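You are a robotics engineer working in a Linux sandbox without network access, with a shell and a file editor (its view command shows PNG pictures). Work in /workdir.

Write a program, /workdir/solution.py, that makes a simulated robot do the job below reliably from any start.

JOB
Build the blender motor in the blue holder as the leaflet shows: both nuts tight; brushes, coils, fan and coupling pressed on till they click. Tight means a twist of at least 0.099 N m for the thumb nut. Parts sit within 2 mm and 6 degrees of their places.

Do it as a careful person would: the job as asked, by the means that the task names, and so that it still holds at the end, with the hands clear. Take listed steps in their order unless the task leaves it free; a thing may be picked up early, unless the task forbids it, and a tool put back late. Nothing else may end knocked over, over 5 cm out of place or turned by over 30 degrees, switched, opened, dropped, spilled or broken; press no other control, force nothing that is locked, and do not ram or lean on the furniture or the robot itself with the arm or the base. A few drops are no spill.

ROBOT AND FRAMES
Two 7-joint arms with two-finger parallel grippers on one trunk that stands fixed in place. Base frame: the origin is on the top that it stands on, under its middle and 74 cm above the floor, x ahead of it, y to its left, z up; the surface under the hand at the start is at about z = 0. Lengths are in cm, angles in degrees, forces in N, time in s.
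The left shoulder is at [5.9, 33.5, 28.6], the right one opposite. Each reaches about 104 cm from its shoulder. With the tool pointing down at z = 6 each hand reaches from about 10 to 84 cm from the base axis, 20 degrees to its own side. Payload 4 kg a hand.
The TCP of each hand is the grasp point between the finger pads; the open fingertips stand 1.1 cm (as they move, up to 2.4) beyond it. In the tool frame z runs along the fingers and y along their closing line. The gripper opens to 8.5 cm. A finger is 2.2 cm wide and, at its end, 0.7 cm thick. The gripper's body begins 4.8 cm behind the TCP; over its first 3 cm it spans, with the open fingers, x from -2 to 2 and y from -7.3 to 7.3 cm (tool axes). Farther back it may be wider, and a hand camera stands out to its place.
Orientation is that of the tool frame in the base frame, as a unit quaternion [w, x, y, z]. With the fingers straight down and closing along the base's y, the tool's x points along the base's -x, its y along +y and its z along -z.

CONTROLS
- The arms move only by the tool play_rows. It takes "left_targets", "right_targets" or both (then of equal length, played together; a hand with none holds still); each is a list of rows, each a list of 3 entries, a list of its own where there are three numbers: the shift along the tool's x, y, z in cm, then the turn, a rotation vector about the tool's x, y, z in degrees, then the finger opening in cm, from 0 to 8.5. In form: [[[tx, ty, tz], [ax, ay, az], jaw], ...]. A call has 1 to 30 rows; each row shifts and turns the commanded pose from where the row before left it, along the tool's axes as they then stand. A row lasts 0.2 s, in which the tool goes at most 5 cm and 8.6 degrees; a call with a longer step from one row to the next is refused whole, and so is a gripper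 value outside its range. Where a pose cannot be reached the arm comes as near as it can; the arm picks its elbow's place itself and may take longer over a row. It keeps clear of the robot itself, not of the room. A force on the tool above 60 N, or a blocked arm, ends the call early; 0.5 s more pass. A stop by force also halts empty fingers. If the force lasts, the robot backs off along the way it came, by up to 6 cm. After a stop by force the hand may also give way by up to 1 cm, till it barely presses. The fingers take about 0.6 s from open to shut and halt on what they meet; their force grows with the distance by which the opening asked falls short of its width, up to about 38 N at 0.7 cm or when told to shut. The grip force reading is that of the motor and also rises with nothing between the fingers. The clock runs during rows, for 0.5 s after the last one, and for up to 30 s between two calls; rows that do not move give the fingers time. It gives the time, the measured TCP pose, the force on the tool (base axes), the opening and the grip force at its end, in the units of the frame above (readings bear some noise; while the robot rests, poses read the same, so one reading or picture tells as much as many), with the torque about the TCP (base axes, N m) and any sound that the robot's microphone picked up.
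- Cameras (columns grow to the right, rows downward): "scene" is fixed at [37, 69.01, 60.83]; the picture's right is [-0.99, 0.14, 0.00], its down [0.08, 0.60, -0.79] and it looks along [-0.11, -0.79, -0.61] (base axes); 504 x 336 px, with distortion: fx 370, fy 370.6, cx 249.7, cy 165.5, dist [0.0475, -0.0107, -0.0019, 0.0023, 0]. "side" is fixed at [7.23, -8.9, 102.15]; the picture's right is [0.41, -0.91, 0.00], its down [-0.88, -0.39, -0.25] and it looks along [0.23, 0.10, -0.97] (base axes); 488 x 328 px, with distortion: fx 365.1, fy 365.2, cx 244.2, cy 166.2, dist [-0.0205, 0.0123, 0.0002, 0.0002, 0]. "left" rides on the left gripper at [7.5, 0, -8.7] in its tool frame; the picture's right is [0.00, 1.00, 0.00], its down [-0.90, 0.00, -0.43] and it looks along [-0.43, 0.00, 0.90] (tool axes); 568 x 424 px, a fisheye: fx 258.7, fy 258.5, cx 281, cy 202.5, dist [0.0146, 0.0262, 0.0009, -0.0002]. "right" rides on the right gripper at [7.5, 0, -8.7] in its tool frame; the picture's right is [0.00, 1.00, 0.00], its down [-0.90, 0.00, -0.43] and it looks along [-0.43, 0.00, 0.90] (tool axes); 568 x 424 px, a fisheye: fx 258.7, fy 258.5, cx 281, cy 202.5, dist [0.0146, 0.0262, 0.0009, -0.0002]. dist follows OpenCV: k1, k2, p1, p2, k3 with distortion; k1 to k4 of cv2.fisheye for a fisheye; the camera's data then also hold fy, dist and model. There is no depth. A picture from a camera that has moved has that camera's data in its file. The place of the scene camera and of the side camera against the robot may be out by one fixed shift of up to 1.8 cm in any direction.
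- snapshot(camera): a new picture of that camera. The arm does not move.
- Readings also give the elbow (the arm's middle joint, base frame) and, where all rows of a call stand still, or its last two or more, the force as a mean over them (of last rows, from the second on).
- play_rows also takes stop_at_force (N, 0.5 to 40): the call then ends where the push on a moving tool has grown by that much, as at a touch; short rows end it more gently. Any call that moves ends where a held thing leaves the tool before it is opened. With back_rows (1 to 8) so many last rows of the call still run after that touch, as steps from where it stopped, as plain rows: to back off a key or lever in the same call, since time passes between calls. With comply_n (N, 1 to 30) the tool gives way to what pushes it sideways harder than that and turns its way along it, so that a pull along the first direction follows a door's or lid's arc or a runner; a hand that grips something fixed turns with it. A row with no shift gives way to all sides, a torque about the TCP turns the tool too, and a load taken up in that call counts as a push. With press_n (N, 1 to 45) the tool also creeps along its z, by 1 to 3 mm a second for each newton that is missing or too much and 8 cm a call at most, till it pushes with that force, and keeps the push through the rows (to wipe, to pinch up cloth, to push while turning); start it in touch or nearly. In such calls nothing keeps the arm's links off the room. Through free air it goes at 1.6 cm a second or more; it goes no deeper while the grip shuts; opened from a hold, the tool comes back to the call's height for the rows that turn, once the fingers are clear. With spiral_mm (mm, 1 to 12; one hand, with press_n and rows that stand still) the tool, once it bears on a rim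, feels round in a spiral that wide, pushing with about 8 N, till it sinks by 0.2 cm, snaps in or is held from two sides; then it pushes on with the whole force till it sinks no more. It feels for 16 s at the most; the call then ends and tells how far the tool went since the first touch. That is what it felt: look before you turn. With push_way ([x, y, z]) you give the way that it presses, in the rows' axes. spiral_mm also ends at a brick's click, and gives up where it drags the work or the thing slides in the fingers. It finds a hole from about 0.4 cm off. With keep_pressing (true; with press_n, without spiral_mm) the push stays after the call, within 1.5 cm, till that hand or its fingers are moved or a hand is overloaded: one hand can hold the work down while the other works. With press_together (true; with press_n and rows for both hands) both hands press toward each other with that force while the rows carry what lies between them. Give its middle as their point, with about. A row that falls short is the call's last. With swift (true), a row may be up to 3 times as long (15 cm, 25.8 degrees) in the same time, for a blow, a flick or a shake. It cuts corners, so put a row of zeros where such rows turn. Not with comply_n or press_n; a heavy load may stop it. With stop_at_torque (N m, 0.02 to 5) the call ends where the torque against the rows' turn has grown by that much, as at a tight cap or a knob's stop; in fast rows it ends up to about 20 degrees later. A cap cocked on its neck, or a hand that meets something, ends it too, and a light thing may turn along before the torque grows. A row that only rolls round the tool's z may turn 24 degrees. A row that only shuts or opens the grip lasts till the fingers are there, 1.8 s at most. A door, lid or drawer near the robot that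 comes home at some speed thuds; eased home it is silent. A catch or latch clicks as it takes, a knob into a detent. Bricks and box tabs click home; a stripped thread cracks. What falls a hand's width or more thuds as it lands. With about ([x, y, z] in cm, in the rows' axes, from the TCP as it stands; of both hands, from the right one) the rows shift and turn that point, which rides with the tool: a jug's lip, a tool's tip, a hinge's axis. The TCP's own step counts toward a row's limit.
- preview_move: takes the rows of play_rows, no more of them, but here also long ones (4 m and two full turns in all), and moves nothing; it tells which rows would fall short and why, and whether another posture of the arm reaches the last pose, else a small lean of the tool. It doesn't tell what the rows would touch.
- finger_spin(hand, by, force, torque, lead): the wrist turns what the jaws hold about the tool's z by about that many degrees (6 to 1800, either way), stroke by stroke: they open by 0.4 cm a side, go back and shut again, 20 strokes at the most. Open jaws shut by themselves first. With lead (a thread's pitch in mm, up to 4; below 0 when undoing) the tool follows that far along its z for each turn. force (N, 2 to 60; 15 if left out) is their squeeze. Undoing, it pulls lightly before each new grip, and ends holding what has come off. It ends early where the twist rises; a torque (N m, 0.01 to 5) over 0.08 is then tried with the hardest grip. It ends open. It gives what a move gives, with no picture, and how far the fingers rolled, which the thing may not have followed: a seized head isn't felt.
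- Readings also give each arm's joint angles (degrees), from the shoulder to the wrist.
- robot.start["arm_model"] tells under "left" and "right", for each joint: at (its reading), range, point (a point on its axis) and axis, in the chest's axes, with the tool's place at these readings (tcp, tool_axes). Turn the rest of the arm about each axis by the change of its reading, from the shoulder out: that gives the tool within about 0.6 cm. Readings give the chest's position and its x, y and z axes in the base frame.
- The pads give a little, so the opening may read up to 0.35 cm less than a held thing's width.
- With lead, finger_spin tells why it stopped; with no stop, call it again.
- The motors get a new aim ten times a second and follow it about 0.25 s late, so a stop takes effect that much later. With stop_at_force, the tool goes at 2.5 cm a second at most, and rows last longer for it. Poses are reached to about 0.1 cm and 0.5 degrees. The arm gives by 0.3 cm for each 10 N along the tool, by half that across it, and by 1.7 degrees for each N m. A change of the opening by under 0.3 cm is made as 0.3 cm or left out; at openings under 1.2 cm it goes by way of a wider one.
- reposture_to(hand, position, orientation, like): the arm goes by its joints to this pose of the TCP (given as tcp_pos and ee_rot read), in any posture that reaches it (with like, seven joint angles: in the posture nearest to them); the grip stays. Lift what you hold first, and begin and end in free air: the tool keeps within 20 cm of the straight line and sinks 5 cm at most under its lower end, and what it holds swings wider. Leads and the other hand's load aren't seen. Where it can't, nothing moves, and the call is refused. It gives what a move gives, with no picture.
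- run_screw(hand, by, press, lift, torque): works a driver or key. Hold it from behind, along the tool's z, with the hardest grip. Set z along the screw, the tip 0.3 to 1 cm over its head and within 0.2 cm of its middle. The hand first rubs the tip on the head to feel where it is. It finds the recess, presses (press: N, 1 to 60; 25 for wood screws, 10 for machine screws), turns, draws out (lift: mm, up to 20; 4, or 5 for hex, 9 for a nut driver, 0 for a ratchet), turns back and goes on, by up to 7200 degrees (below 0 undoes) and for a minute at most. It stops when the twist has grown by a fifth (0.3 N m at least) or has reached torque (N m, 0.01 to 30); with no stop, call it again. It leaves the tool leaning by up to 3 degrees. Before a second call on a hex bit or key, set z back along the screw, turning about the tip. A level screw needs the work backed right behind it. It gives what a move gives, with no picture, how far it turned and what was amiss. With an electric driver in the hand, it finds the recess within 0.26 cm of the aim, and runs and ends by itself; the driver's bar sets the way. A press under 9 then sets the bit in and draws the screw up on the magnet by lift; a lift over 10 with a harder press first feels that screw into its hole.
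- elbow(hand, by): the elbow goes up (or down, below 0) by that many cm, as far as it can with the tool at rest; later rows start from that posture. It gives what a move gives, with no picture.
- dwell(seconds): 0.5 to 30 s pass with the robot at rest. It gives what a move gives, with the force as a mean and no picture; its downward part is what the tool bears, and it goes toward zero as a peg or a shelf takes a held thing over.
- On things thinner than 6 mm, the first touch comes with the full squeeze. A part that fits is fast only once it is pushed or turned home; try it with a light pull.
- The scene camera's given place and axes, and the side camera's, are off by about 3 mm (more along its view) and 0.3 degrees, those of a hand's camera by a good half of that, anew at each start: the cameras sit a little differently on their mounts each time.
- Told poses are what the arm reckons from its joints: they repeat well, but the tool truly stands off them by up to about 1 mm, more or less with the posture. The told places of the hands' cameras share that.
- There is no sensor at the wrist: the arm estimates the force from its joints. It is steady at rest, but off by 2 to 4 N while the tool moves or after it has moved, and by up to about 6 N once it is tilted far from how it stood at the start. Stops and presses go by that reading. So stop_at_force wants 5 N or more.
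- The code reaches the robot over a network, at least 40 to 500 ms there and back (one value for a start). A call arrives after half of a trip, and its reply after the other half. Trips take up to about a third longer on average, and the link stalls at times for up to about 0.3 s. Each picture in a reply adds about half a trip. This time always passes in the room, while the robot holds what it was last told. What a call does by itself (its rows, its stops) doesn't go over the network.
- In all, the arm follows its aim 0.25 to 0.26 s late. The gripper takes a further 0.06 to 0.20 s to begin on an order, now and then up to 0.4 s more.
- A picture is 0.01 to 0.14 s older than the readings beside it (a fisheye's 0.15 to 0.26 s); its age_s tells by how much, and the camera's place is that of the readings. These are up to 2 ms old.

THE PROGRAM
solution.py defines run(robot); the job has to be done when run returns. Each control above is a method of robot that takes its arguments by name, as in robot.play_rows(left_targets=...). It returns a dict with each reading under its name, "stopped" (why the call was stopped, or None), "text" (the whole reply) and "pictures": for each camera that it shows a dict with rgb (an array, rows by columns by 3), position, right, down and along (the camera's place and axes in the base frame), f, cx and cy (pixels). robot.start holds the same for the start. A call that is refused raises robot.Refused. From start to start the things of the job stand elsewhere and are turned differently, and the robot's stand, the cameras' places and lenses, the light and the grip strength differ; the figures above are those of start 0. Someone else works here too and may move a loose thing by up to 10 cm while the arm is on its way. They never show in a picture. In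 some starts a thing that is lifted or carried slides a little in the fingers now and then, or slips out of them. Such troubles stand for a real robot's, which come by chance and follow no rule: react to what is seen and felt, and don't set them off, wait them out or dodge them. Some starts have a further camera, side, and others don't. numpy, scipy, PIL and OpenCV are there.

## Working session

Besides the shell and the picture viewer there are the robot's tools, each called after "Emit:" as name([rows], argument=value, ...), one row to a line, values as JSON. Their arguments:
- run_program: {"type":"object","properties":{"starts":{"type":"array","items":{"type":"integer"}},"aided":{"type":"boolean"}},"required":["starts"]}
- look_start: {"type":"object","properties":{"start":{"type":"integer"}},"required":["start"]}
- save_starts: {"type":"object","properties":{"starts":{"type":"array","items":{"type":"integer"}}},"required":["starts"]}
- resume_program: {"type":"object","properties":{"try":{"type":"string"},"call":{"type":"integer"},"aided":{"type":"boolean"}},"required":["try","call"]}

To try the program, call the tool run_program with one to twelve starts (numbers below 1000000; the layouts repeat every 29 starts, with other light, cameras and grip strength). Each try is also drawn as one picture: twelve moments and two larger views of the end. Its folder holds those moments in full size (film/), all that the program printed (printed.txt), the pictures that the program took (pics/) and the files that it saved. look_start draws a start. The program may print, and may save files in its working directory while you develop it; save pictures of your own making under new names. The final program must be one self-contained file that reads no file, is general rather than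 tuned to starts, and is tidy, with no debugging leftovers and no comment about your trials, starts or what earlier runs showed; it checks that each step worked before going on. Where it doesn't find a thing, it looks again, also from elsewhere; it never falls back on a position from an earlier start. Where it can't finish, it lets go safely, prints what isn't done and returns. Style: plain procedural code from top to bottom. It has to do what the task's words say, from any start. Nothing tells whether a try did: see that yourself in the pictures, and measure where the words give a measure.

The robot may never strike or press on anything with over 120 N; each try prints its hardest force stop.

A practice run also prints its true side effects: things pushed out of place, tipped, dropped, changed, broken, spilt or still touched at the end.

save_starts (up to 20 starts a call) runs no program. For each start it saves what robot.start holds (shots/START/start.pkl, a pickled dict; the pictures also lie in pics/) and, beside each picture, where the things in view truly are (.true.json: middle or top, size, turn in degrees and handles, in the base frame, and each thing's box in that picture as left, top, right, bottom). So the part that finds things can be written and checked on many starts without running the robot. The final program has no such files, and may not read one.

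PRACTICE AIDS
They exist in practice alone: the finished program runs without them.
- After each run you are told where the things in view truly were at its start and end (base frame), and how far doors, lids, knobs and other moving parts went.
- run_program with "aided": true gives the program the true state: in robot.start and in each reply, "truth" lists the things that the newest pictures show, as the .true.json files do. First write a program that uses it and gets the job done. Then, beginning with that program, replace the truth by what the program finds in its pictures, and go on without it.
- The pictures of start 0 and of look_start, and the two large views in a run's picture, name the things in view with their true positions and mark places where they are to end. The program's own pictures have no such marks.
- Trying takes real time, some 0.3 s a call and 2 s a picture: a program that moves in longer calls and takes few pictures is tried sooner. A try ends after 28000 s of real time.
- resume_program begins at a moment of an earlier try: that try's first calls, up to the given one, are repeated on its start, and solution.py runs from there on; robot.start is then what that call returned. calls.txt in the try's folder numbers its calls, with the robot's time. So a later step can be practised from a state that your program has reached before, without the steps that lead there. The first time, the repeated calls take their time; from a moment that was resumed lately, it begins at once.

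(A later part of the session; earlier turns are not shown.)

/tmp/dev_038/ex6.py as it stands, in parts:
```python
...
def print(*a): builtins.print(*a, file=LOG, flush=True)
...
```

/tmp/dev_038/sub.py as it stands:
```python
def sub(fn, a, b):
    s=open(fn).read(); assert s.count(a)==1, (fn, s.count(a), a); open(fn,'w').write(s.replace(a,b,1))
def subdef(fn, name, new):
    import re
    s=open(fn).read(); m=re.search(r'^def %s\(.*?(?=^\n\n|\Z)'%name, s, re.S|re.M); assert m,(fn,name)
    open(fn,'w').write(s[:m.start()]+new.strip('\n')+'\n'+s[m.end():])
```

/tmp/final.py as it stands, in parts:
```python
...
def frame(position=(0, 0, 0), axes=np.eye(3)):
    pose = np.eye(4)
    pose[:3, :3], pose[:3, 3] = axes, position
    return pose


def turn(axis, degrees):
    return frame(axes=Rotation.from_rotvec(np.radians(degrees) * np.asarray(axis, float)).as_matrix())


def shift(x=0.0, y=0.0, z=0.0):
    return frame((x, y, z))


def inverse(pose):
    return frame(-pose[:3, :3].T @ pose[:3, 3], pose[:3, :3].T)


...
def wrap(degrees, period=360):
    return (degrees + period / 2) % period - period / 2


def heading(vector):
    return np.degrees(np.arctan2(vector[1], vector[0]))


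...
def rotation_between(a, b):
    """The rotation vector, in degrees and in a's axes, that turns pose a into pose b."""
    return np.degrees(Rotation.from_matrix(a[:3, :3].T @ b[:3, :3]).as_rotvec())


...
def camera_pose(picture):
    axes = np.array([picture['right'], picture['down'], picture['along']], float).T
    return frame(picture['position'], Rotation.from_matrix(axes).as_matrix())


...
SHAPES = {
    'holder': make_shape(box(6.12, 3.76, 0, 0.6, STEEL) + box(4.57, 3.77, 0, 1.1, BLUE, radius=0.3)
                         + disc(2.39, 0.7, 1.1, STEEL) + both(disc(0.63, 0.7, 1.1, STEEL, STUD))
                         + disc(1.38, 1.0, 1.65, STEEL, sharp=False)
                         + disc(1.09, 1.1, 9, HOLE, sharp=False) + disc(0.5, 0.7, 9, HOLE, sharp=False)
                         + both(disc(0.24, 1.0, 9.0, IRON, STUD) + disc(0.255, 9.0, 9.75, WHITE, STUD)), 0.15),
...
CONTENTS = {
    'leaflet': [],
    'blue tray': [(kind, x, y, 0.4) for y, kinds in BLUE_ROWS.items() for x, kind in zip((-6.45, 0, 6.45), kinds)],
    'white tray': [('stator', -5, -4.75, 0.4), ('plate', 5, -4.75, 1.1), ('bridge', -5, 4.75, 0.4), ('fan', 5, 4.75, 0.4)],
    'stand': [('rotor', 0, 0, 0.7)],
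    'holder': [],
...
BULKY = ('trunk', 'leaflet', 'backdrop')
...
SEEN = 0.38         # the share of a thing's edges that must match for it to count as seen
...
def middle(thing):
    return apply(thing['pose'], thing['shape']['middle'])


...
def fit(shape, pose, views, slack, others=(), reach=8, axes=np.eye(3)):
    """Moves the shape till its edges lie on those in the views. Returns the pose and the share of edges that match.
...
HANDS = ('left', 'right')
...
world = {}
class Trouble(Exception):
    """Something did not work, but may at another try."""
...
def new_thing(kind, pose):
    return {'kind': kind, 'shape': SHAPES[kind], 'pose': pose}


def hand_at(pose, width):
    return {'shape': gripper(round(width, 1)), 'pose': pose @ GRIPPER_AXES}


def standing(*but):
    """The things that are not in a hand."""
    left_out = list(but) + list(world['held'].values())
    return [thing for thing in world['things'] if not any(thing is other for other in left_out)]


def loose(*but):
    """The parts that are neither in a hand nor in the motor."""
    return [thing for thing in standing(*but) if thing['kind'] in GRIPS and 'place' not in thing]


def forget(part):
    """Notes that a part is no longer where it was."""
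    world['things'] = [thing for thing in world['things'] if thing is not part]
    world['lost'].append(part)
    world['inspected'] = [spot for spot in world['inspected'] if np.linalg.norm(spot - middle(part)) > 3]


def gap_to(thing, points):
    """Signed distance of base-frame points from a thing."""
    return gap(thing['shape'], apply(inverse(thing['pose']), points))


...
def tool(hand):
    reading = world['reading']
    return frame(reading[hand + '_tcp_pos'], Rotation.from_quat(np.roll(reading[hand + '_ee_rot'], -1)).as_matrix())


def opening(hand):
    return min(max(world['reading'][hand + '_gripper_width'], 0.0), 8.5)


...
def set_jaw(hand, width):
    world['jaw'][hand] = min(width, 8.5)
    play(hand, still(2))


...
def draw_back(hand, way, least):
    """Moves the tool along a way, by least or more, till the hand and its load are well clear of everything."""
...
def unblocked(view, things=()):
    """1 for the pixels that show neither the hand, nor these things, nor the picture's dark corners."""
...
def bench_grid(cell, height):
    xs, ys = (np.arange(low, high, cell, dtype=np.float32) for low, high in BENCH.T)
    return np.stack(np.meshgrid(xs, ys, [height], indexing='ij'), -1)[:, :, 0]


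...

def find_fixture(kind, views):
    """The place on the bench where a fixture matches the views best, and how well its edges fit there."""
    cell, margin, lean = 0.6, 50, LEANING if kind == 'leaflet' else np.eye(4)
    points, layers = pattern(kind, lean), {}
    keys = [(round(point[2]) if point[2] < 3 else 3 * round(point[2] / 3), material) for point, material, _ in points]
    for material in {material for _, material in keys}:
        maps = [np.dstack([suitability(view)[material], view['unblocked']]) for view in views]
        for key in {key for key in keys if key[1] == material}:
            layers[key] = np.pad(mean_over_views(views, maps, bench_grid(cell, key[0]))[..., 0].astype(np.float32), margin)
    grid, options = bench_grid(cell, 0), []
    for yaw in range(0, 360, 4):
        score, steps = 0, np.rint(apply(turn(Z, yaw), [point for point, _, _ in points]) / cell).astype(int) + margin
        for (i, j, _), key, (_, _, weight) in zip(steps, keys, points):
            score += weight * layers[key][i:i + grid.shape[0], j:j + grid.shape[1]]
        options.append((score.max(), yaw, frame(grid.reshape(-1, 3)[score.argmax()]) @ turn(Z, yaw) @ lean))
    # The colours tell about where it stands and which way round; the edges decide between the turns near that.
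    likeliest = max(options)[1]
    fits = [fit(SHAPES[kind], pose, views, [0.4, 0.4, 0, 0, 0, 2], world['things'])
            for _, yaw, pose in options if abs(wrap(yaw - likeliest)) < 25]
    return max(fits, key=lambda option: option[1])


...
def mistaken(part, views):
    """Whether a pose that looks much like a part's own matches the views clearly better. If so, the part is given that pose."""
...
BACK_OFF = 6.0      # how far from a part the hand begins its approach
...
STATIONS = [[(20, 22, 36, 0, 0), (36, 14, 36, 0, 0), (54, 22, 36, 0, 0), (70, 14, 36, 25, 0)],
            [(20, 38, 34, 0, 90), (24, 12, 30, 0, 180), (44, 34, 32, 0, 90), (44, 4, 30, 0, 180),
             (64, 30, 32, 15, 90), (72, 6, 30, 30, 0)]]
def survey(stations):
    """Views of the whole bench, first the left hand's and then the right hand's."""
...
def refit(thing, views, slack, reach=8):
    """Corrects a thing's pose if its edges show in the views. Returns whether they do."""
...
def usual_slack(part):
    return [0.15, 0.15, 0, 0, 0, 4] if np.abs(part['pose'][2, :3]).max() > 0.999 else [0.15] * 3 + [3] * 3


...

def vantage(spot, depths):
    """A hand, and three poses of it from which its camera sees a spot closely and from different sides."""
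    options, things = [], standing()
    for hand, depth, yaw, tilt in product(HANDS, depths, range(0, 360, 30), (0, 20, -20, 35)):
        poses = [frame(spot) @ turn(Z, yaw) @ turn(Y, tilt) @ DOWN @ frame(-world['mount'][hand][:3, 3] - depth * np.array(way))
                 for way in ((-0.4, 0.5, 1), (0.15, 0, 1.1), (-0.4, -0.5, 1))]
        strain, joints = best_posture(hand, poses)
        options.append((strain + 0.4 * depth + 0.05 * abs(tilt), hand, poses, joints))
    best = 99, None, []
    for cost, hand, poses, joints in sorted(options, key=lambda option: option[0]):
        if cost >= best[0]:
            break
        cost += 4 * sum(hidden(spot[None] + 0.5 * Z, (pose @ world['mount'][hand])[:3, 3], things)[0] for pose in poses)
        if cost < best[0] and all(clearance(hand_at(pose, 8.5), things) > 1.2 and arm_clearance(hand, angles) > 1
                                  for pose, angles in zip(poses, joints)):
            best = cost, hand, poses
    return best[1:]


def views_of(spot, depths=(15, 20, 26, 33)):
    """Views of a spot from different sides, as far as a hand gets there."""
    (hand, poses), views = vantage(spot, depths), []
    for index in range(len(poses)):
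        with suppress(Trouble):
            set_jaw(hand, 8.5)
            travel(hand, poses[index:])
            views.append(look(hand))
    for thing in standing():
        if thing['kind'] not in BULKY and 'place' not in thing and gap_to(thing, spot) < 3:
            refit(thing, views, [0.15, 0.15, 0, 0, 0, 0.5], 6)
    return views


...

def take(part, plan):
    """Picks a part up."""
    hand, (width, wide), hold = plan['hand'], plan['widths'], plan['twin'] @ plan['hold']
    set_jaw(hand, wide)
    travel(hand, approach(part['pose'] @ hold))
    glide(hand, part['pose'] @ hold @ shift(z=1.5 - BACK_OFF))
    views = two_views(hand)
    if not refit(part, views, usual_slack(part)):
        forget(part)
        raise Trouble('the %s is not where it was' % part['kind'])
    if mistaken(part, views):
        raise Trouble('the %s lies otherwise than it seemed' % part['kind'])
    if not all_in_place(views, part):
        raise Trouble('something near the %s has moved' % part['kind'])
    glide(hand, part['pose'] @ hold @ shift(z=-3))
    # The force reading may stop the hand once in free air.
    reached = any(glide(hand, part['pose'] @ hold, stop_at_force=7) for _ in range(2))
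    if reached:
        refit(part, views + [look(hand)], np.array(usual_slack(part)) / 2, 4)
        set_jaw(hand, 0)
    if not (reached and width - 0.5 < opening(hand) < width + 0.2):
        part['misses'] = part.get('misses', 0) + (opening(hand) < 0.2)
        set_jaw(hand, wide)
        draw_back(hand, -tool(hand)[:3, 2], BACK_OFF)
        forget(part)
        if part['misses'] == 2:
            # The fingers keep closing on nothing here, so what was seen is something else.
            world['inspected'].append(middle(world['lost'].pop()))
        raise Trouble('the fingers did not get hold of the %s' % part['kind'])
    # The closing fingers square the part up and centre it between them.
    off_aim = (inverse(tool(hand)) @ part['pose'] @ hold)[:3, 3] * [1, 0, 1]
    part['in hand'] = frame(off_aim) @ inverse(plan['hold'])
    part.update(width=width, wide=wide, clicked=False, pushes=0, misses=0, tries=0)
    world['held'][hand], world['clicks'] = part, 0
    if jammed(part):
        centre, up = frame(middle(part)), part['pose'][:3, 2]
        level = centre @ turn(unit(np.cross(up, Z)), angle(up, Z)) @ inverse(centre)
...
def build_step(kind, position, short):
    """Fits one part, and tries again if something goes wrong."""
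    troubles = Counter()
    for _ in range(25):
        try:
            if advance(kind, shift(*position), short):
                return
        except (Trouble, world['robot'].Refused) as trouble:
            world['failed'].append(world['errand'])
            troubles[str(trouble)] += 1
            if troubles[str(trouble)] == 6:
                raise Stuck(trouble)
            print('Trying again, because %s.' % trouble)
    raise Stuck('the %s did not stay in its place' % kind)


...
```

```bash
cd /workdir/dev; cat > /tmp/ed.py <<'EOF'
from sub import *
sub('m6_find.py', '''def find_fixture(kind, views):
    """The place on the bench where a fixture matches the views best, and how well its edges fit there."""
''', '''def find_fixture(kind, views, former=None):
    """The place where a fixture matches the views best, near its former self if it has one, and how well its edges fit there."""
''')
sub('m6_find.py', '''    grid, options = bench_grid(cell, 0), []
    for yaw in range(0, 360, 4):
        score, steps = 0, np.rint(''', '''    grid, options = bench_grid(cell, 0), []
    within_reach = np.linalg.norm(grid - former['pose'][:3, 3], axis=-1) < 14 if former else True
    for yaw in range(0, 360, 4):
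        score, steps = 0, np.rint(''')
sub('m6_find.py', '''        options.append((score.max(), yaw, frame(''', '''        score *= within_reach
        options.append((score.max(), yaw, frame(''')
sub('m6_find.py', '''    likeliest = max(options)[1]
    fits = [fit(SHAPES[kind], pose, views, [0.4, 0.4, 0, 0, 0, 2], world['things'])
            for _, yaw, pose in options if abs(wrap(yaw - likeliest)) < 25]
''', '''    likeliest, spread = (heading(former['pose'][:3, 0]), 50) if former else (max(options)[1], 25)
    fits = [fit(SHAPES[kind], pose, views, [0.4, 0.4, 0, 0, 0, 2], standing(former))
            for _, yaw, pose in options if abs(wrap(yaw - likeliest)) < spread]
''')
sub('m8_look.py', '''def vantage(spot, depths):''', '''def follow_fixture(fixture, views):
    """Looks for a tray or the stand round where it was. If it has been moved, the parts that no longer show go with it."""
    _, before = fit(fixture['shape'], fixture['pose'], views, [0.15, 0.15, 0, 0, 0, 0.5], standing(fixture))
    pose, quality = find_fixture(fixture['kind'], views, fixture)
    log('follow', fixture['kind'], before, quality, (pose - fixture['pose'])[:3, 3], rotation_between(fixture['pose'], pose))  #dbg
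    if quality > max(SEEN, before + 0.12):
        contents = [part for part in loose() if gap_to(fixture, middle(part) * [1, 1, 0]) < 0.05]
        move, fixture['pose'] = pose @ inverse(fixture['pose']), pose
        for part in contents:
            if not refit(part, views, usual_slack(part)):
                part['pose'] = move @ part['pose']


def vantage(spot, depths):''')
sub('m8_look.py', '''        if thing['kind'] not in BULKY and 'place' not in thing and gap_to(thing, spot) < 3:
            refit(thing, views, [0.15, 0.15, 0, 0, 0, 0.5], 6)
''', '''        if thing['kind'] not in BULKY and 'place' not in thing and gap_to(thing, spot) < 3:
            if not refit(thing, views, [0.15, 0.15, 0, 0, 0, 0.5], 6) and CONTENTS.get(thing['kind']):
                follow_fixture(thing, views + survey(STATIONS[0]))
''')
sub('m9_job.py', '''def take(part, plan):''', '''def missed(part, in_vain):
    """Forgets a part that could not be taken. Where a hand has come in vain twice, what was seen is something else."""
    part['misses'] = part.get('misses', 0) + in_vain
    forget(part)
    if part['misses'] == 2:
        world['inspected'].append(middle(world['lost'].pop()))


def take(part, plan):''')
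sub('m9_job.py', '''    if not refit(part, views, usual_slack(part)):
        forget(part)
        raise Trouble('the %s is not where it was' % part['kind'])
    if mistaken(''', '''    if not refit(part, views, usual_slack(part)):
        missed(part, True)
        raise Trouble('the %s is not where it was' % part['kind'])
    if mistaken(''')
sub('m9_job.py', '''        part['misses'] = part.get('misses', 0) + (opening(hand) < 0.2)
        set_jaw(hand, wide)
        draw_back(hand, -tool(hand)[:3, 2], BACK_OFF)
        forget(part)
        if part['misses'] == 2:
            # The fingers keep closing on nothing here, so what was seen is something else.
            world['inspected'].append(middle(world['lost'].pop()))
''', '''        empty = opening(hand) < 0.2
        set_jaw(hand, wide)
        draw_back(hand, -tool(hand)[:3, 2], BACK_OFF)
        missed(part, empty)
''')
sub('m9_job.py', "troubles[str(trouble)] == 6", "troubles[str(trouble)] == 8")
EOF
PYTHONPATH=.:$PYTHONPATH python3 /tmp/ed.py; ./fin.sh; python3 lint.py; awk 'length>130' /tmp/final.py
cat > /tmp/tt.py <<'EOF'
import sys,glob,json,cv2,time,numpy as np
src=open('/tmp/final.py').read(); exec(src)
np.set_printoptions(precision=2,suppress=True)
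def load(run,names):
    out=[]
    for n in names:
        f=glob.glob('/workdir/runs/%s/pics/%03d_*.png'%(run,n))[0]; d=json.load(open(f[:-4]+'.json'))
        pose=camera_pose(d)
        mount=np.eye(4); mount[:3,:3]=np.array([[0,1,0],[-0.9031,0,-0.4295],[-0.4295,0,0.9031]]).T; mount[:3,3]=[7.5,0,-8.7]
        tl=pose@inverse(mount)
        v={'image':cv2.imread(f)[...,::-1].astype(np.float32)/255,'pose':pose,'focal':np.array([d['f'],d['fy']]),'centre':np.array([d['cx'],d['cy']]),'dist':d['dist'],'tool':tl,'opening':8.5,'hand':[hand_at(tl,8.5)]}
        v['unblocked']=unblocked(v); out.append(v)
    return out
world.update(things=[new_thing('trunk',frame())],held=dict.fromkeys(HANDS),lost=[],inspected=[])
R='052_start442'
V=load(R,[19,23,27,29,43,46,51,53])
for k in ('blue tray','white tray','stand'):
    t=time.time(); p,q=find_fixture(k,V); print(k,p[:3,3],heading(p[:3,0]),q,time.time()-t); world[k]=new_thing(k,p); world['things'].append(world[k])
T=world['blue tray']; p0=T['pose'].copy()
for names in ([1437,1440,1443],[1449,1452,1458],[1468,1471,1474],[1623,1626,1629],[1437,1440,1443,1449,1452,1458],[1351,1353,1356],[1215,1217,1220],[932,934,937]):
    W=load(R,names); T['pose']=p0.copy()
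    ok=refit(T,W,[0.15,0.15,0,0,0,0.5],6); T['pose']=p0.copy()
    t=time.time(); p,q=find_fixture('blue tray',W,T)
    print(names,'refit',ok,'before',round(fit(T['shape'],p0,W,[0.15,0.15,0,0,0,0.5],standing(T))[1],2),'found',p[:3,3],round(heading(p[:3,0]),1),round(q,2),round(time.time()-t,1))
T['pose']=p0.copy()
for k in ('blue tray','white tray','stand'):
    F=world[k]; true=F['pose'].copy(); F['pose']=shift(5,-4,0)@true@turn(Z,25)
    t=time.time(); follow_fixture(F,V); print('follow',k,(F['pose']-true)[:3,3],rotation_between(F['pose'],true),round(time.time()-t,1))
EOF
timeout 150 python3 /tmp/tt.py
```

```text
unused top ['run']
blue tray [20.3   4.45  0.  ] 179.67130667719778 0.525626901054769 3.160207509994507
white tray [71.84  3.21 -0.  ] 179.9925568202904 0.5977807258947857 1.5763928890228271
stand [45.68  2.4  -0.  ] -179.271614524788 0.48214478202089023 2.1412978172302246
[1437, 1440, 1443] refit False before 0.13 found [24.98  6.    0.  ] -151.7 0.43 2.3
[1449, 1452, 1458] refit False before 0.12 found [24.99  5.36 -0.  ] -151.8 0.5 2.4
[1468, 1471, 1474] refit False before 0.24 found [24.39  6.11 -0.  ] -151.5 0.6 2.3
[1623, 1626, 1629] refit False before 0.23 found [23.94  6.91 -0.  ] -152.0 0.5 2.2
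[1437, 1440, 1443, 1449, 1452, 1458] refit False before 0.12 found [24.49  6.28 -0.  ] -151.8 0.38 4.0
[1351, 1353, 1356] refit False before 0.08 found [31.65  2.26  0.  ] 169.4 0.14 2.1
[1215, 1217, 1220] refit False before 0.27 found [21.9   5.91 -0.  ] -152.0 0.55 2.3
[932, 934, 937] refit True before 0.52 found [21.4  4.1  0. ] 179.7 0.47 2.3
follow blue tray [0. 0. 0.] [0. 0. 0.] 4.0
follow white tray [0. 0. 0.] [0. 0. 0.] 2.5
follow stand [0. 0. 0.] [0. 0. 0.] 3.7
```

```bash
cd /workdir/dev; cat > /tmp/ed.py <<'EOF'
from sub import *
subdef('m8_look.py', 'follow_fixture', '''def new_place(fixture, views):
    """The pose to which the views show that a fixture has been moved, or None."""
    _, before = fit(fixture['shape'], fixture['pose'], views, [0.15, 0.15, 0, 0, 0, 0.5], standing(fixture))
    pose, quality = find_fixture(fixture['kind'], views, fixture)
    log('follow', fixture['kind'], before, quality, (pose - fixture['pose'])[:3, 3], rotation_between(fixture['pose'], pose))  #dbg
    return pose if quality > max(0.8 * SEEN, before + 0.12) else None


def follow_fixture(fixture):
    """Surveys the bench for a tray or the stand that seems to have been moved. Parts that no longer show have gone with it."""
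    views = survey(STATIONS[0])
    pose = new_place(fixture, views)
    if pose is not None:
        contents = [part for part in loose() if gap_to(fixture, middle(part) * [1, 1, 0]) < 0.05]
        move, fixture['pose'] = pose @ inverse(fixture['pose']), pose
        for part in contents:
            if not refit(part, views, usual_slack(part)):
                part['pose'] = move @ part['pose']
''')
sub('m8_look.py', '''            if not refit(thing, views, [0.15, 0.15, 0, 0, 0, 0.5], 6) and CONTENTS.get(thing['kind']):
                follow_fixture(thing, views + survey(STATIONS[0]))
''', '''            seen = refit(thing, views, [0.15, 0.15, 0, 0, 0, 0.5], 6)
            if not seen and CONTENTS.get(thing['kind']) and views and new_place(thing, views) is not None:
                follow_fixture(thing)
''')
EOF
PYTHONPATH=.:$PYTHONPATH python3 /tmp/ed.py; ./fin.sh; python3 lint.py; awk 'length>130' /tmp/final.py; sed -n '/^def new_place/,/^def vantage/p' /tmp/final.py
cd /workdir/runs; cat > /tmp/crop3.py <<'EOF'
import glob,json,cv2,numpy as np
A=[]
for n in (932,937,946,954,968,1049,1063,1068,1076,1084,1098,1103,1115,1124,1140,1145,1153,1177,1193,1215):
    f=glob.glob('052_start442/pics/%d_*.png'%n)[0]; d=json.load(open(f[:-4]+'.json')); im=cv2.imread(f)
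    s=np.linspace(-1,1,30)
    P=np.array([[20.3+11.5*a,4.45+10.95*b,1.6] for t in s for a,b in ((t,1),(t,-1),(1,t),(-1,t))])
    v=P-d['position']; c=np.stack([v@d['right'],v@d['down'],v@d['along']],1); r=np.hypot(c[:,0],c[:,1]); th=np.arctan2(r,c[:,2])
    u=np.array([d['cx'],d['cy']])+d['f']*(th*(1+.0146*th**2+.0262*th**4)/r)[:,None]*c[:,:2]
    for p,t in zip(u,th):
        if t<1.2: cv2.circle(im,tuple(int(x) for x in p),2,(0,0,255),-1)
    a=cv2.resize(im,(340,254),interpolation=cv2.INTER_AREA); cv2.putText(a,f.split('/')[-1][:-4],(2,14),0,0.5,(0,255,255),1); A.append(a)
cv2.imwrite('/tmp/v.png',np.vstack([np.hstack(A[i:i+5]) for i in range(0,len(A),5)]))
EOF
python3 /tmp/crop3.py
```

```text
unused top ['run']
def new_place(fixture, views):
    """The pose to which the views show that a fixture has been moved, or None."""
    _, before = fit(fixture['shape'], fixture['pose'], views, [0.15, 0.15, 0, 0, 0, 0.5], standing(fixture))
    pose, quality = find_fixture(fixture['kind'], views, fixture)
    return pose if quality > max(0.8 * SEEN, before + 0.12) else None


def follow_fixture(fixture):
    """Surveys the bench for a tray or the stand that seems to have been moved. Parts that no longer show have gone with it."""
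    views = survey(STATIONS[0])
    pose = new_place(fixture, views)
    if pose is not None:
        contents = [part for part in loose() if gap_to(fixture, middle(part) * [1, 1, 0]) < 0.05]
        move, fixture['pose'] = pose @ inverse(fixture['pose']), pose
        for part in contents:
            if not refit(part, views, usual_slack(part)):
                part['pose'] = move @ part['pose']


def vantage(spot, depths):
```

View /tmp/v.png

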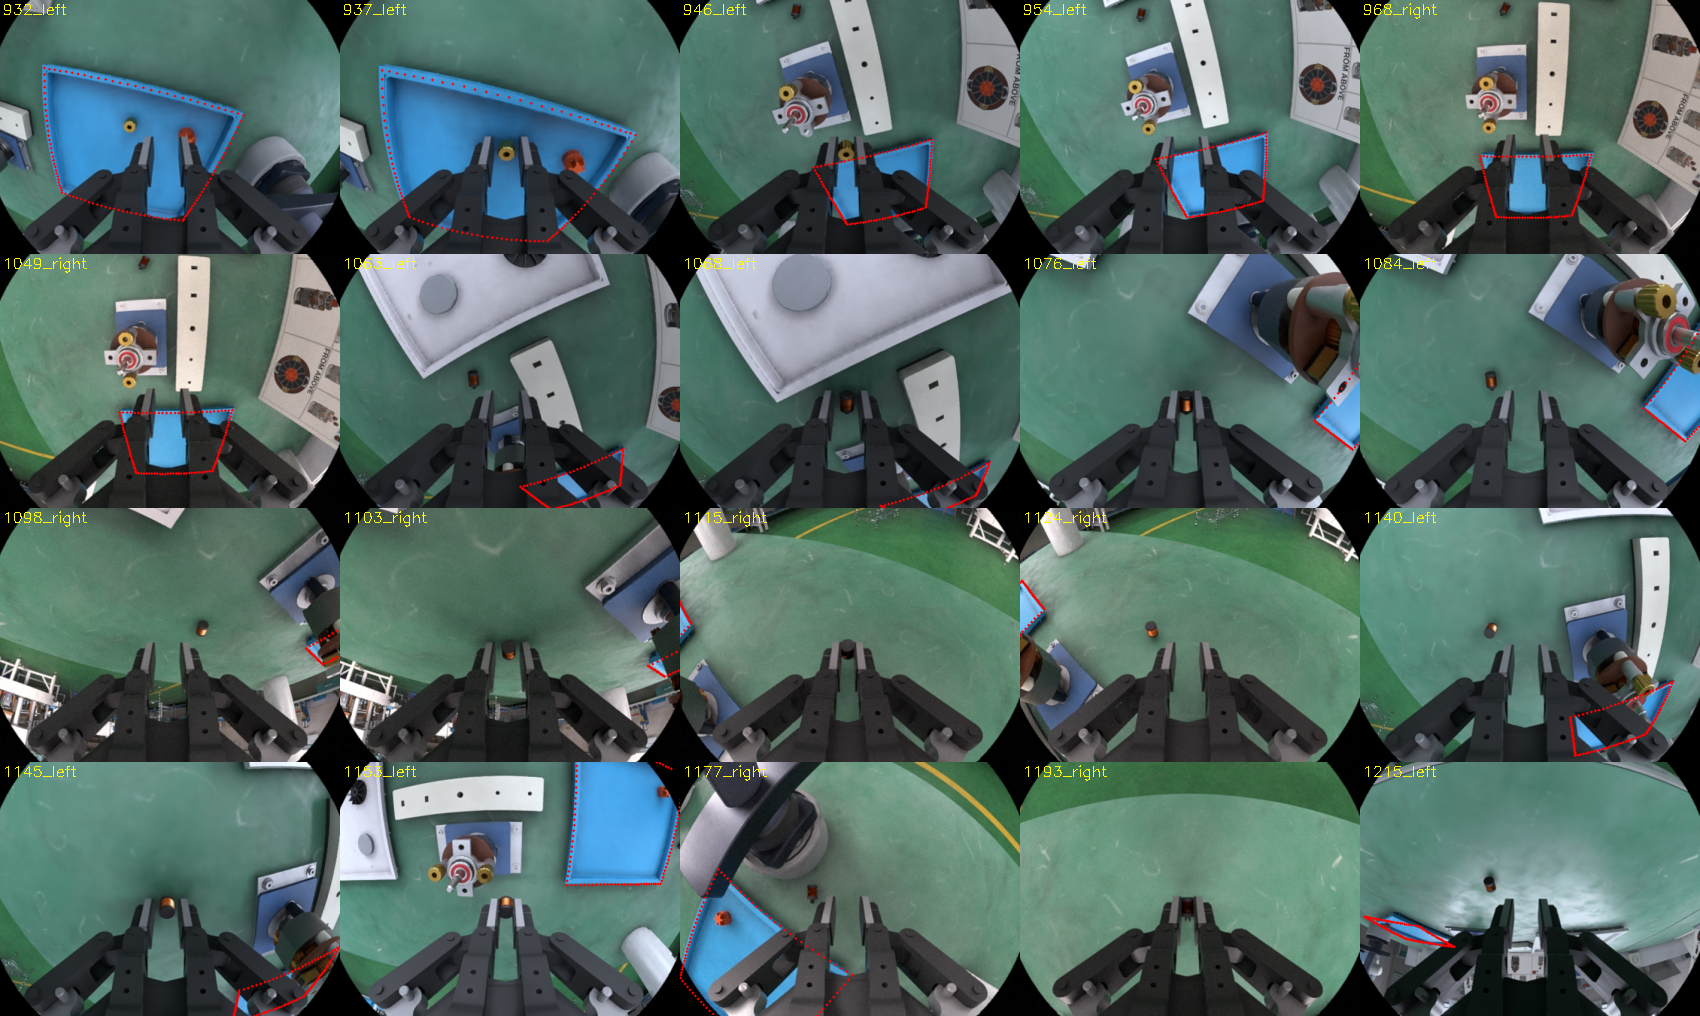

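```bash
cd /workdir/runs; sed -i 's/for n in (932.*):/for n in (1177,1179,1182,1195,1201,1203,1215,1217,1220,1231,1239,1250,1255,1265,1273):/' /tmp/crop3.py; sed -i "s/; im=cv2.imread(f)$/; im=cv2.imread(f); print(n,d['position'],np.round(d['along'],2))/" /tmp/crop3.py; python3 /tmp/crop3.py; sed -n 1155,1222p 052_start442/calls.txt | awk '{printf "%s:%s:%s ", $1,$2,substr($4,1,4)}'
```

```text
1177 [1.55, 10.05, 17.86] [-0.06 -0.05 -1.  ]
1179 [3.78, 6.73, 17.88] [-0.06 -0.05 -1.  ]
1182 [2.15, 5.45, 13.99] [-0.06 -0.05 -1.  ]
1195 [53.98, 33.08, 15.28] [-0.    0.08 -1.  ]
1201 [58.03, 31.01, 17.56] [-0.    0.08 -1.  ]
1203 [54.02, 31.05, 17.51] [-0.    0.08 -1.  ]
1215 [57.74, 46.3, 10.34] [ 0.01 -0.82 -0.57]
1217 [53.65, 46.23, 10.37] [ 0.01 -0.82 -0.57]
1220 [53.6, 43.81, 6.51] [ 0.   -0.82 -0.57]
1231 [53.01, 39.98, 14.42] [-0.   -0.57 -0.82]
1239 [52.98, 43.4, 15.09] [-0.   -0.57 -0.82]
1250 [65.68, 32.13, 16.16] [-0.42 -0.11 -0.9 ]
1255 [64.63, 36.09, 11.67] [-0.42 -0.11 -0.9 ]
1265 [40.81, -0.13, 22.14] [ 0.    0.43 -0.9 ]
1273 [40.96, 0.08, 22.12] [ 0.    0.43 -0.9 ]
1155:2441.9:play 1156:2445.2:repo 1157:2448.6:repo 1158:2452.0:repo 1159:2455.3:repo 1160:2456.4:play 1161:2457.7:play 1162:2459.0:play 1163:2459.2:snap 1164:2460.6:play 1165:2460.9:snap 1166:2462.3:play 1167:2463.5:play 1168:2465.0:play 1169:2466.5:play 1170:2467.8:play 1171:2468.0:snap 1172:2469.4:play 1173:2469.7:snap 1174:2475.7:play 1175:2477.3:play 1176:2480.7:repo 1177:2484.1:repo 1178:2487.4:repo 1179:2488.8:play 1180:2489.9:play 1181:2491.2:play 1182:2491.6:snap 1183:2493.0:play 1184:2493.2:snap 1185:2494.6:play 1186:2496.7:play 1187:2497.0:snap 1188:2498.4:play 1189:2499.7:play 1190:2501.8:play 1191:2504.2:repo 1192:2506.7:repo 1193:2507.8:play 1194:2509.2:play 1195:2510.6:play 1196:2510.8:snap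 1197:2512.2:play 1198:2512.4:snap 1199:2514.0:play 1200:2515.5:play 1201:2516.6:play 1202:2517.8:play 1203:2519.1:play 1204:2519.3:snap 1205:2520.8:play 1206:2521.0:snap 1207:2522.5:play 1208:2523.8:play 1209:2524.9:play 1210:2526.0:play 1211:2527.4:play 1212:2528.5:play 1213:2529.7:play 1214:2531.0:play 1215:2532.1:play 1216:2533.2:play 1217:2534.6:play 1218:2534.8:snap 1219:2536.2:play 1220:2536.4:snap 1221:2537.9:play 1222:2539.4:play 
```

View /tmp/v.png

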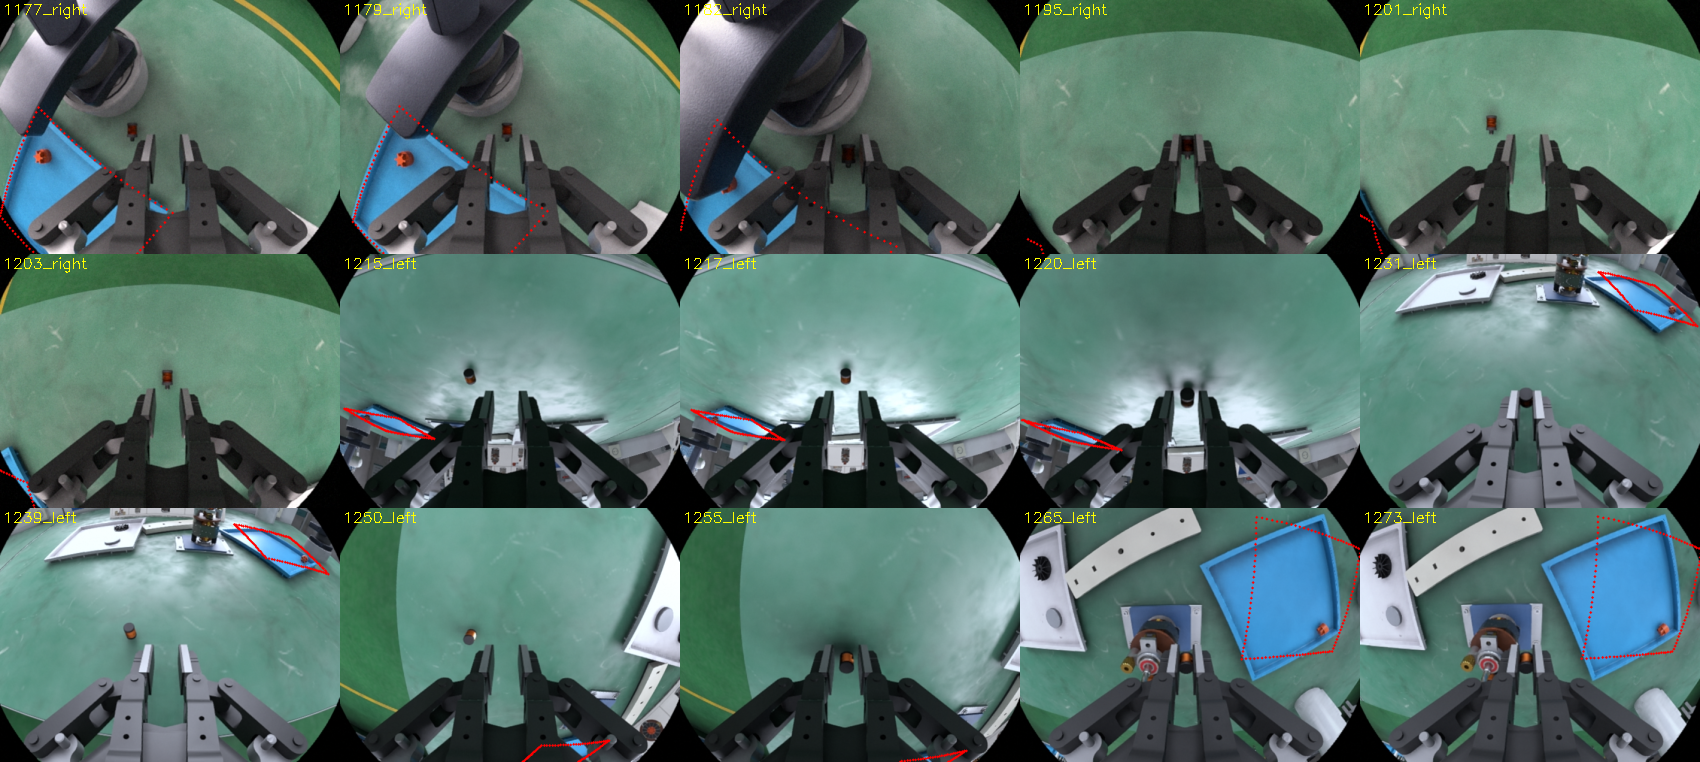

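```bash
cd /workdir/dev; grep -v '#dbg$' m5_arm.py | sed -n 20,330p; sed -n 1186,1196p ../runs/052_start442/calls.txt; ls ../runs/052_start442/film; cat ../runs/052_start442/pics/1182_right.json
```

```text
#   aim, jaw            for each hand, the pose and the opening last asked for
#   mount, held         for each hand, its camera's pose on the tool and the part that it holds
world = {}


class Trouble(Exception):
    """Something did not work, but may at another try."""


class Stuck(Exception):
    """The job cannot go on."""


def shoulder(hand):
    return np.array([6, 33 * SIDE[hand], 28.58])


def euler_zyz(axes):
    return np.degrees([np.arctan2(axes[:, 1, 2], axes[:, 0, 2]), np.arccos(np.clip(axes[:, 2, 2], -1, 1)),
                       np.arctan2(axes[:, 2, 1], -axes[:, 2, 0])]).T


def postures(hand, pose):
    """Joint angles that reach the pose, one set for each swivel of the elbow. Shoulder and wrist always bend the same way."""
    to_wrist = pose[:3, 3] - HAND * pose[:3, 2] - shoulder(hand)
    span, line = np.linalg.norm(to_wrist), unit(to_wrist)
    if not 25.3 < span < 72.6:
        return None
    up, swivels = unit(Z - line[2] * line), np.radians(SWIVELS)[:, None]
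    along = (span ** 2 + UPPER_ARM ** 2 - FOREARM ** 2) / (2 * span)
    elbows = along * line + np.sqrt(UPPER_ARM ** 2 - along ** 2) * (np.cos(swivels) * up + np.sin(swivels) * np.cross(line, up))
    upper, fore = unit(elbows), unit(to_wrist - elbows)
    hinge = unit(np.cross(upper, fore))
    first = euler_zyz(np.stack([np.cross(hinge, upper), hinge, upper], 2))
    last = euler_zyz(np.stack([np.cross(hinge, fore), hinge, fore], 1) @ pose[:3, :3] * [-1, -1, 1])
    return np.column_stack([first, np.degrees(np.arccos((upper * fore).sum(1))), last]) * SIGNS[hand]


def best_posture(hand, poses):
    """The strain of the easiest posture that passes through all the poses, and its joint angles at each; or infinity and None."""
    options = [postures(hand, pose) for pose in poses]
    if any(option is None for option in options):
        return np.inf, None
    options = np.array(options)
    margin = np.minimum(options - LOWEST, HIGHEST - options)
    strain = ((np.maximum(30 - margin, 0) / 20) ** 2).sum(2) + ((options[..., [0, 2, 4, 6]] / [170, 170, 140, 300]) ** 2).sum(2)
    strain = strain.max(0) + (SWIVELS / 50) ** 2
    strain[(margin.min((0, 2)) < 3) | (np.abs(np.diff(options, axis=0)) > 60).any((0, 2))] = np.inf
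    return strain.min(), options[:, strain.argmin()] if strain.min() < np.inf else None


def arm_at(hand, joints):
    """The elbow, the wrist and the tool's pose at these joint angles."""
    joints = joints * SIGNS[hand]
    upper = Rotation.from_euler('ZYZ', joints[:3], degrees=True).as_matrix()
    fore = upper @ turn(Y, joints[3])[:3, :3]
    axes = fore @ Rotation.from_euler('ZYZ', joints[4:], degrees=True).as_matrix() * [-1, -1, 1]
    elbow = shoulder(hand) + UPPER_ARM * upper[:, 2]
    wrist = elbow + FOREARM * fore[:, 2]
    return elbow, wrist, frame(wrist + HAND * axes[:, 2], axes)


# ---------------------------------------------------------------- keeping clear

def new_thing(kind, pose):
    return {'kind': kind, 'shape': SHAPES[kind], 'pose': pose}


def hand_at(pose, width):
    return {'shape': gripper(round(width, 1)), 'pose': pose @ GRIPPER_AXES}


def standing(*but):
    """The things that are not in a hand."""
    left_out = list(but) + list(world['held'].values())
    return [thing for thing in world['things'] if not any(thing is other for other in left_out)]


def loose(*but):
    """The parts that are neither in a hand nor in the motor."""
    return [thing for thing in standing(*but) if thing['kind'] in GRIPS and 'place' not in thing]


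def forget(part):
    """Notes that a part is no longer where it was."""
    world['things'] = [thing for thing in world['things'] if thing is not part]
    world['lost'].append(part)
    world['inspected'] = [spot for spot in world['inspected'] if np.linalg.norm(spot - middle(part)) > 3]


def gap_to(thing, points):
    """Signed distance of base-frame points from a thing."""
    return gap(thing['shape'], apply(inverse(thing['pose']), points))


def lowest(body):
    return (body['shape']['skin'] @ body['pose'][2, :3]).min() + body['pose'][2, 3]


def separation(one, other):
    return gap_to(other, apply(one['pose'], one['shape']['skin'])).min()


def clearance(body, things, enough=1.5):
    """How far a body is from the bench and the things, as far as that is under enough."""
    least = min(enough, lowest(body))
    for thing in things:
        if gap_to(body, middle(thing)) < thing['shape']['reach'] + least:
            for one, other in ((body, thing), (thing, body)):
                points = apply(inverse(other['pose']) @ one['pose'], one['shape']['skin'])
                points = points[(np.abs(points - other['shape']['middle']) < other['shape']['half'] + max(least, 0)).all(1)]
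                least = gap(other['shape'], points).min(initial=least)
        if least < -0.3:
            break
    return least


def arm_clearance(hand, joints):
    """How far the arm is from the bench, from what stands on it and from the other arm, once that is parked."""
    elbow, wrist, pose = arm_at(hand, joints)
    upper = np.linspace(shoulder(hand), elbow, 12)[2:] - 1.5 * Z
    points = np.concatenate([upper, np.linspace(elbow, wrist, 8), np.linspace(wrist, apply(pose, -18 * Z), 4)])
    gaps = [gap_to(thing, points[len(upper):] if thing['kind'] == 'trunk' else points).min()
            for thing in standing() if thing['kind'] in BULKY]
    other = np.linspace(shoulder(OTHER[hand]), arm_at(OTHER[hand], PARKED)[0], 12)
    return min(gaps + [points[:, 2].min() - 3, np.linalg.norm(points[:, None] - other, axis=2).min() - 6]) - 5


def carried_clearance(hand, pose, enough):
    """The clearance of the hand and its load at a pose."""
    least, load = clearance(hand_at(pose, opening(hand)), standing(), enough), world['held'][hand]
    return least if load is None else clearance({'shape': load['shape'], 'pose': pose @ load['in hand']}, standing(), least)


# ---------------------------------------------------------------- moving

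def tool(hand):
    reading = world['reading']
    return frame(reading[hand + '_tcp_pos'], Rotation.from_quat(np.roll(reading[hand + '_ee_rot'], -1)).as_matrix())


def opening(hand):
    return min(max(world['reading'][hand + '_gripper_width'], 0.0), 8.5)


def act(control, **arguments):
    """Calls one of the robot's controls, and keeps track of what the hands hold."""
    reply = world['reading'] = getattr(world['robot'], control)(**arguments)
    sounds = str(reply.get('heard'))
    world['clicks'] = 0 if 'pop' in sounds else world['clicks'] + sounds.count('snap') + sounds.count('click')
    for hand, load in world['held'].items():
        if load is not None:
            load['pose'] = tool(hand) @ load['in hand']
            if opening(hand) < max(load['width'] - 0.55, 0.75 * load['width']):
                world['held'][hand], world['aim'][hand] = None, tool(hand)
                forget(load)
                set_jaw(hand, load['wide'])
                raise Trouble('the %s slipped out' % load['kind'])
    return reply


def play(hand, steps, **options):
    """Plays rows of shift and turn with the opening last asked for."""
    rows = [[list(map(float, move)), list(map(float, spin)), float(world['jaw'][hand])] for move, spin in steps]
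    return act('play_rows', **{hand + '_targets': rows}, **options)


def still(count):
    return [((0, 0, 0), (0, 0, 0))] * count


def set_jaw(hand, width):
    world['jaw'][hand] = min(width, 8.5)
    play(hand, still(2))


def glide(hand, goal, step=2.5, **options):
    """Moves the tool to goal in a straight line. Returns whether it got there without a stop."""
    start, touching = world['aim'][hand], 'leant' in world['reading']['text']
    way, spin = goal[:3, 3] - start[:3, 3], rotation_between(start, goal)
    count = int(max(np.linalg.norm(way) / step, np.linalg.norm(spin) / 7)) + 1
    steps = [(way @ (start @ turn(spin, k / count))[:3, :3] / count, spin / count) for k in range(count)] + still(1)
    stopped = any(play(hand, steps[first:first + 30], **options)['stopped'] for first in range(0, len(steps), 30))
    arrived = not stopped and distance(tool(hand), goal) < 0.5 and np.linalg.norm(rotation_between(tool(hand), goal)) < 3
    world['aim'][hand] = goal if arrived else tool(hand)
    if 'leant' in world['reading']['text'] and not touching:
        glide(hand, start)
        raise Trouble('the %s arm touched something' % hand)
    return arrived


def swing(hand, joints, goal):
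    """Takes the arm straight to the joint angles of a goal, in stages. Returns whether it got there."""
    start = np.array(world['reading'][hand + '_joint angles'])
    stages = np.linspace(start, joints, int(np.abs(joints - start).max() / 50) + 2)[1:]
    for like, pose in zip(stages, [arm_at(hand, stage)[2] for stage in stages[:-1]] + [goal]):
        quaternion = np.roll(Rotation.from_matrix(pose[:3, :3]).as_quat(), 1).tolist()
        try:
            reply = act('reposture_to', hand=hand, position=pose[:3, 3].tolist(), orientation=quaternion, like=like.tolist())
        except world['robot'].Refused:
            return False
        astray = reply['stopped'] or distance(tool(hand), pose) > 0.5
        world['aim'][hand] = tool(hand) if astray else pose
        if astray:
            return False
    return True


def raised(hand, pose, height, way=Z):
    """The pose lifted along a way to a height, and drawn toward the middle of the arm's range if it is out of reach there."""
    lifted = frame(way / way[2] * max(height - pose[2, 3], 0)) @ pose
    outward = (lifted[:3, 3] - HAND * lifted[:3, 2] - shoulder(hand)) * [1, 1, 0]
    inward = unit(outward) * (1 if np.linalg.norm(outward) < 35 else -1)
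    options = [frame(inward * amount) @ lifted for amount in range(0, 30, 2)]
    return min(options, key=lambda option: min(best_posture(hand, [option])[0], 99) + 0.3 * distance(option, lifted))


def line_is_clear(hand, start, goal, margin, at_first):
    """Whether the hand and its load keep a margin along a line. It may grow to that from a smaller one."""
    way, count = goal[:3, 3] - start[:3, 3], int(distance(start, goal) / 0.7)
    return all(carried_clearance(hand, frame(way * k / count) @ start, margin + 0.1) > min(margin, at_first + 0.04 * k)
               for k in range(1, count + 1))


def way_up(hand, pose, height):
    """A pose at a height to which the hand has a clear, straight way from this pose, or None."""
    for at_first in (0.2, carried_clearance(hand, pose, 0.3) - 0.2):
        for way in (Z, Z - 2 * pose[:3, 2], Z + 0.6 * X, Z + 0.6 * Y, Z - 0.6 * Y, Z - 0.6 * X):
            lifted = raised(hand, pose, height, way)
            if line_is_clear(hand, pose, lifted, 0.2, at_first):
                return lifted
    return None


def draw_back(hand, way, least):
    """Moves the tool along a way, by least or more, till the hand and its load are well clear of everything."""
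    poses = [frame(way * length) @ world['aim'][hand] for length in np.arange(least, 14)]
    goal, at_first = poses[0], clearance(hand_at(world['aim'][hand], opening(hand)), standing(), 0)
    for pose in poses:
        if clearance(hand_at(pose, opening(hand)), standing()) < at_first - 0.2:
            break
        if carried_clearance(hand, pose, 0.7) > 0.6:
            goal = pose
            break
    if not glide(hand, goal, 1.5):
        glide(hand, goal, 1.5)


def swing_is_clear(hand, start, goal):
    """Whether the arm can go straight from one set of joint angles to another with room to spare."""
    return all(arm_clearance(hand, joints) > 1 and carried_clearance(hand, arm_at(hand, joints)[2], 2.5) > 2
               for joints in np.linspace(start, goal, int(np.abs(goal - start).max() / 4) + 3))


def cross_bench(hand, poses):
    """Takes the tool over everything to the first pose, in a posture that also suits the others."""
    for height in (0, 9, 14, 20, 28, 36, 44, 52):
        here, there = way_up(hand, world['aim'][hand], height), way_up(hand, poses[0], height)
        if here is None or there is None:
            continue
        now, nearby = np.array(world['reading'][hand + '_joint angles']), postures(hand, here)
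        if nearby is not None and height:
            now = nearby[np.abs(nearby - now).max(1).argmin()]
        _, joints = best_posture(hand, [there] + poses)
        if joints is None:
            _, joints = best_posture(hand, [there])
        if joints is not None and swing_is_clear(hand, now, joints[0]):
            if distance(here, world['aim'][hand]) > 0.1:
                glide(hand, here, 4.0)
            if swing(hand, joints[0], there) and (distance(there, poses[0]) < 0.1 or glide(hand, poses[0], 4.0)):
                return
    raise Trouble('the %s hand found no way' % hand)


def parked(hand):
    return distance(tool(hand), arm_at(hand, PARKED)[2]) < 3


def park(hand):
    if not parked(hand):
        cross_bench(hand, [arm_at(hand, READY)[2]])
        swing(hand, PARKED, arm_at(hand, PARKED)[2])


def travel(hand, poses):
    """Gets the other arm out of the way and takes this one's tool to the first pose."""
    world['errand'] = hand, poses[-1]
    park(OTHER[hand])
    if parked(hand):
        swing(hand, READY, arm_at(hand, READY)[2])
    cross_bench(hand, poses)


# ---------------------------------------------------------------- looking

def look(hand):
    """A view from the hand's camera."""
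    reply = world['robot'].snapshot(camera=hand)
    picture = reply['pictures'][hand]
    view = {'image': picture['rgb'].astype(np.float32) / 255, 'pose': tool(hand) @ world['mount'][hand],
            'focal': np.array([picture['f'], picture['fy']]), 'centre': np.array([picture['cx'], picture['cy']]),
            'dist': picture['dist'], 'tool': tool(hand), 'opening': opening(hand), 'hand': [hand_at(tool(hand), opening(hand))]}
    view['unblocked'] = unblocked(view, [thing for thing in standing() if thing['kind'] == 'leaflet'])
    return view


def calibrate(hand, views):
    """Finds from the finger pads in its pictures how far the camera sits off its told place, and puts the views right."""
    offsets = []
    for view in views:
        told, bare = view['tool'] @ inverse(GRIPPER_AXES), {**view, 'hand': []}
1186 2496.7 s play_rows
1187 2497.0 s snapshot
1188 2498.4 s play_rows
1189 2499.7 s play_rows
1190 2501.8 s play_rows
1191 2504.2 s reposture_to
1192 2506.7 s reposture_to
1193 2507.8 s play_rows
1194 2509.2 s play_rows
1195 2510.6 s play_rows
1196 2510.8 s snapshot
00_0s.png
01_52s.png
02_156s.png
03_254s.png
04_430s.png
05_818s.png
06_1010s.png
07_1408s.png
08_1733s.png
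09_2143s.png
10_2924s.png
11_3156s.png
{"position": [2.15, 5.45, 13.99], "right": [-0.5568, 0.8306, -0.0041], "down": [0.8282, 0.5548, -0.0794], "along": [-0.0637, -0.0476, -0.9969], "f": 258.7, "cx": 281.0, "cy": 202.5, "fy": 258.5, "dist": [0.0146, 0.0262, 0.0009, -0.0002], "model": "fisheye", "age_s": 0.177}
```

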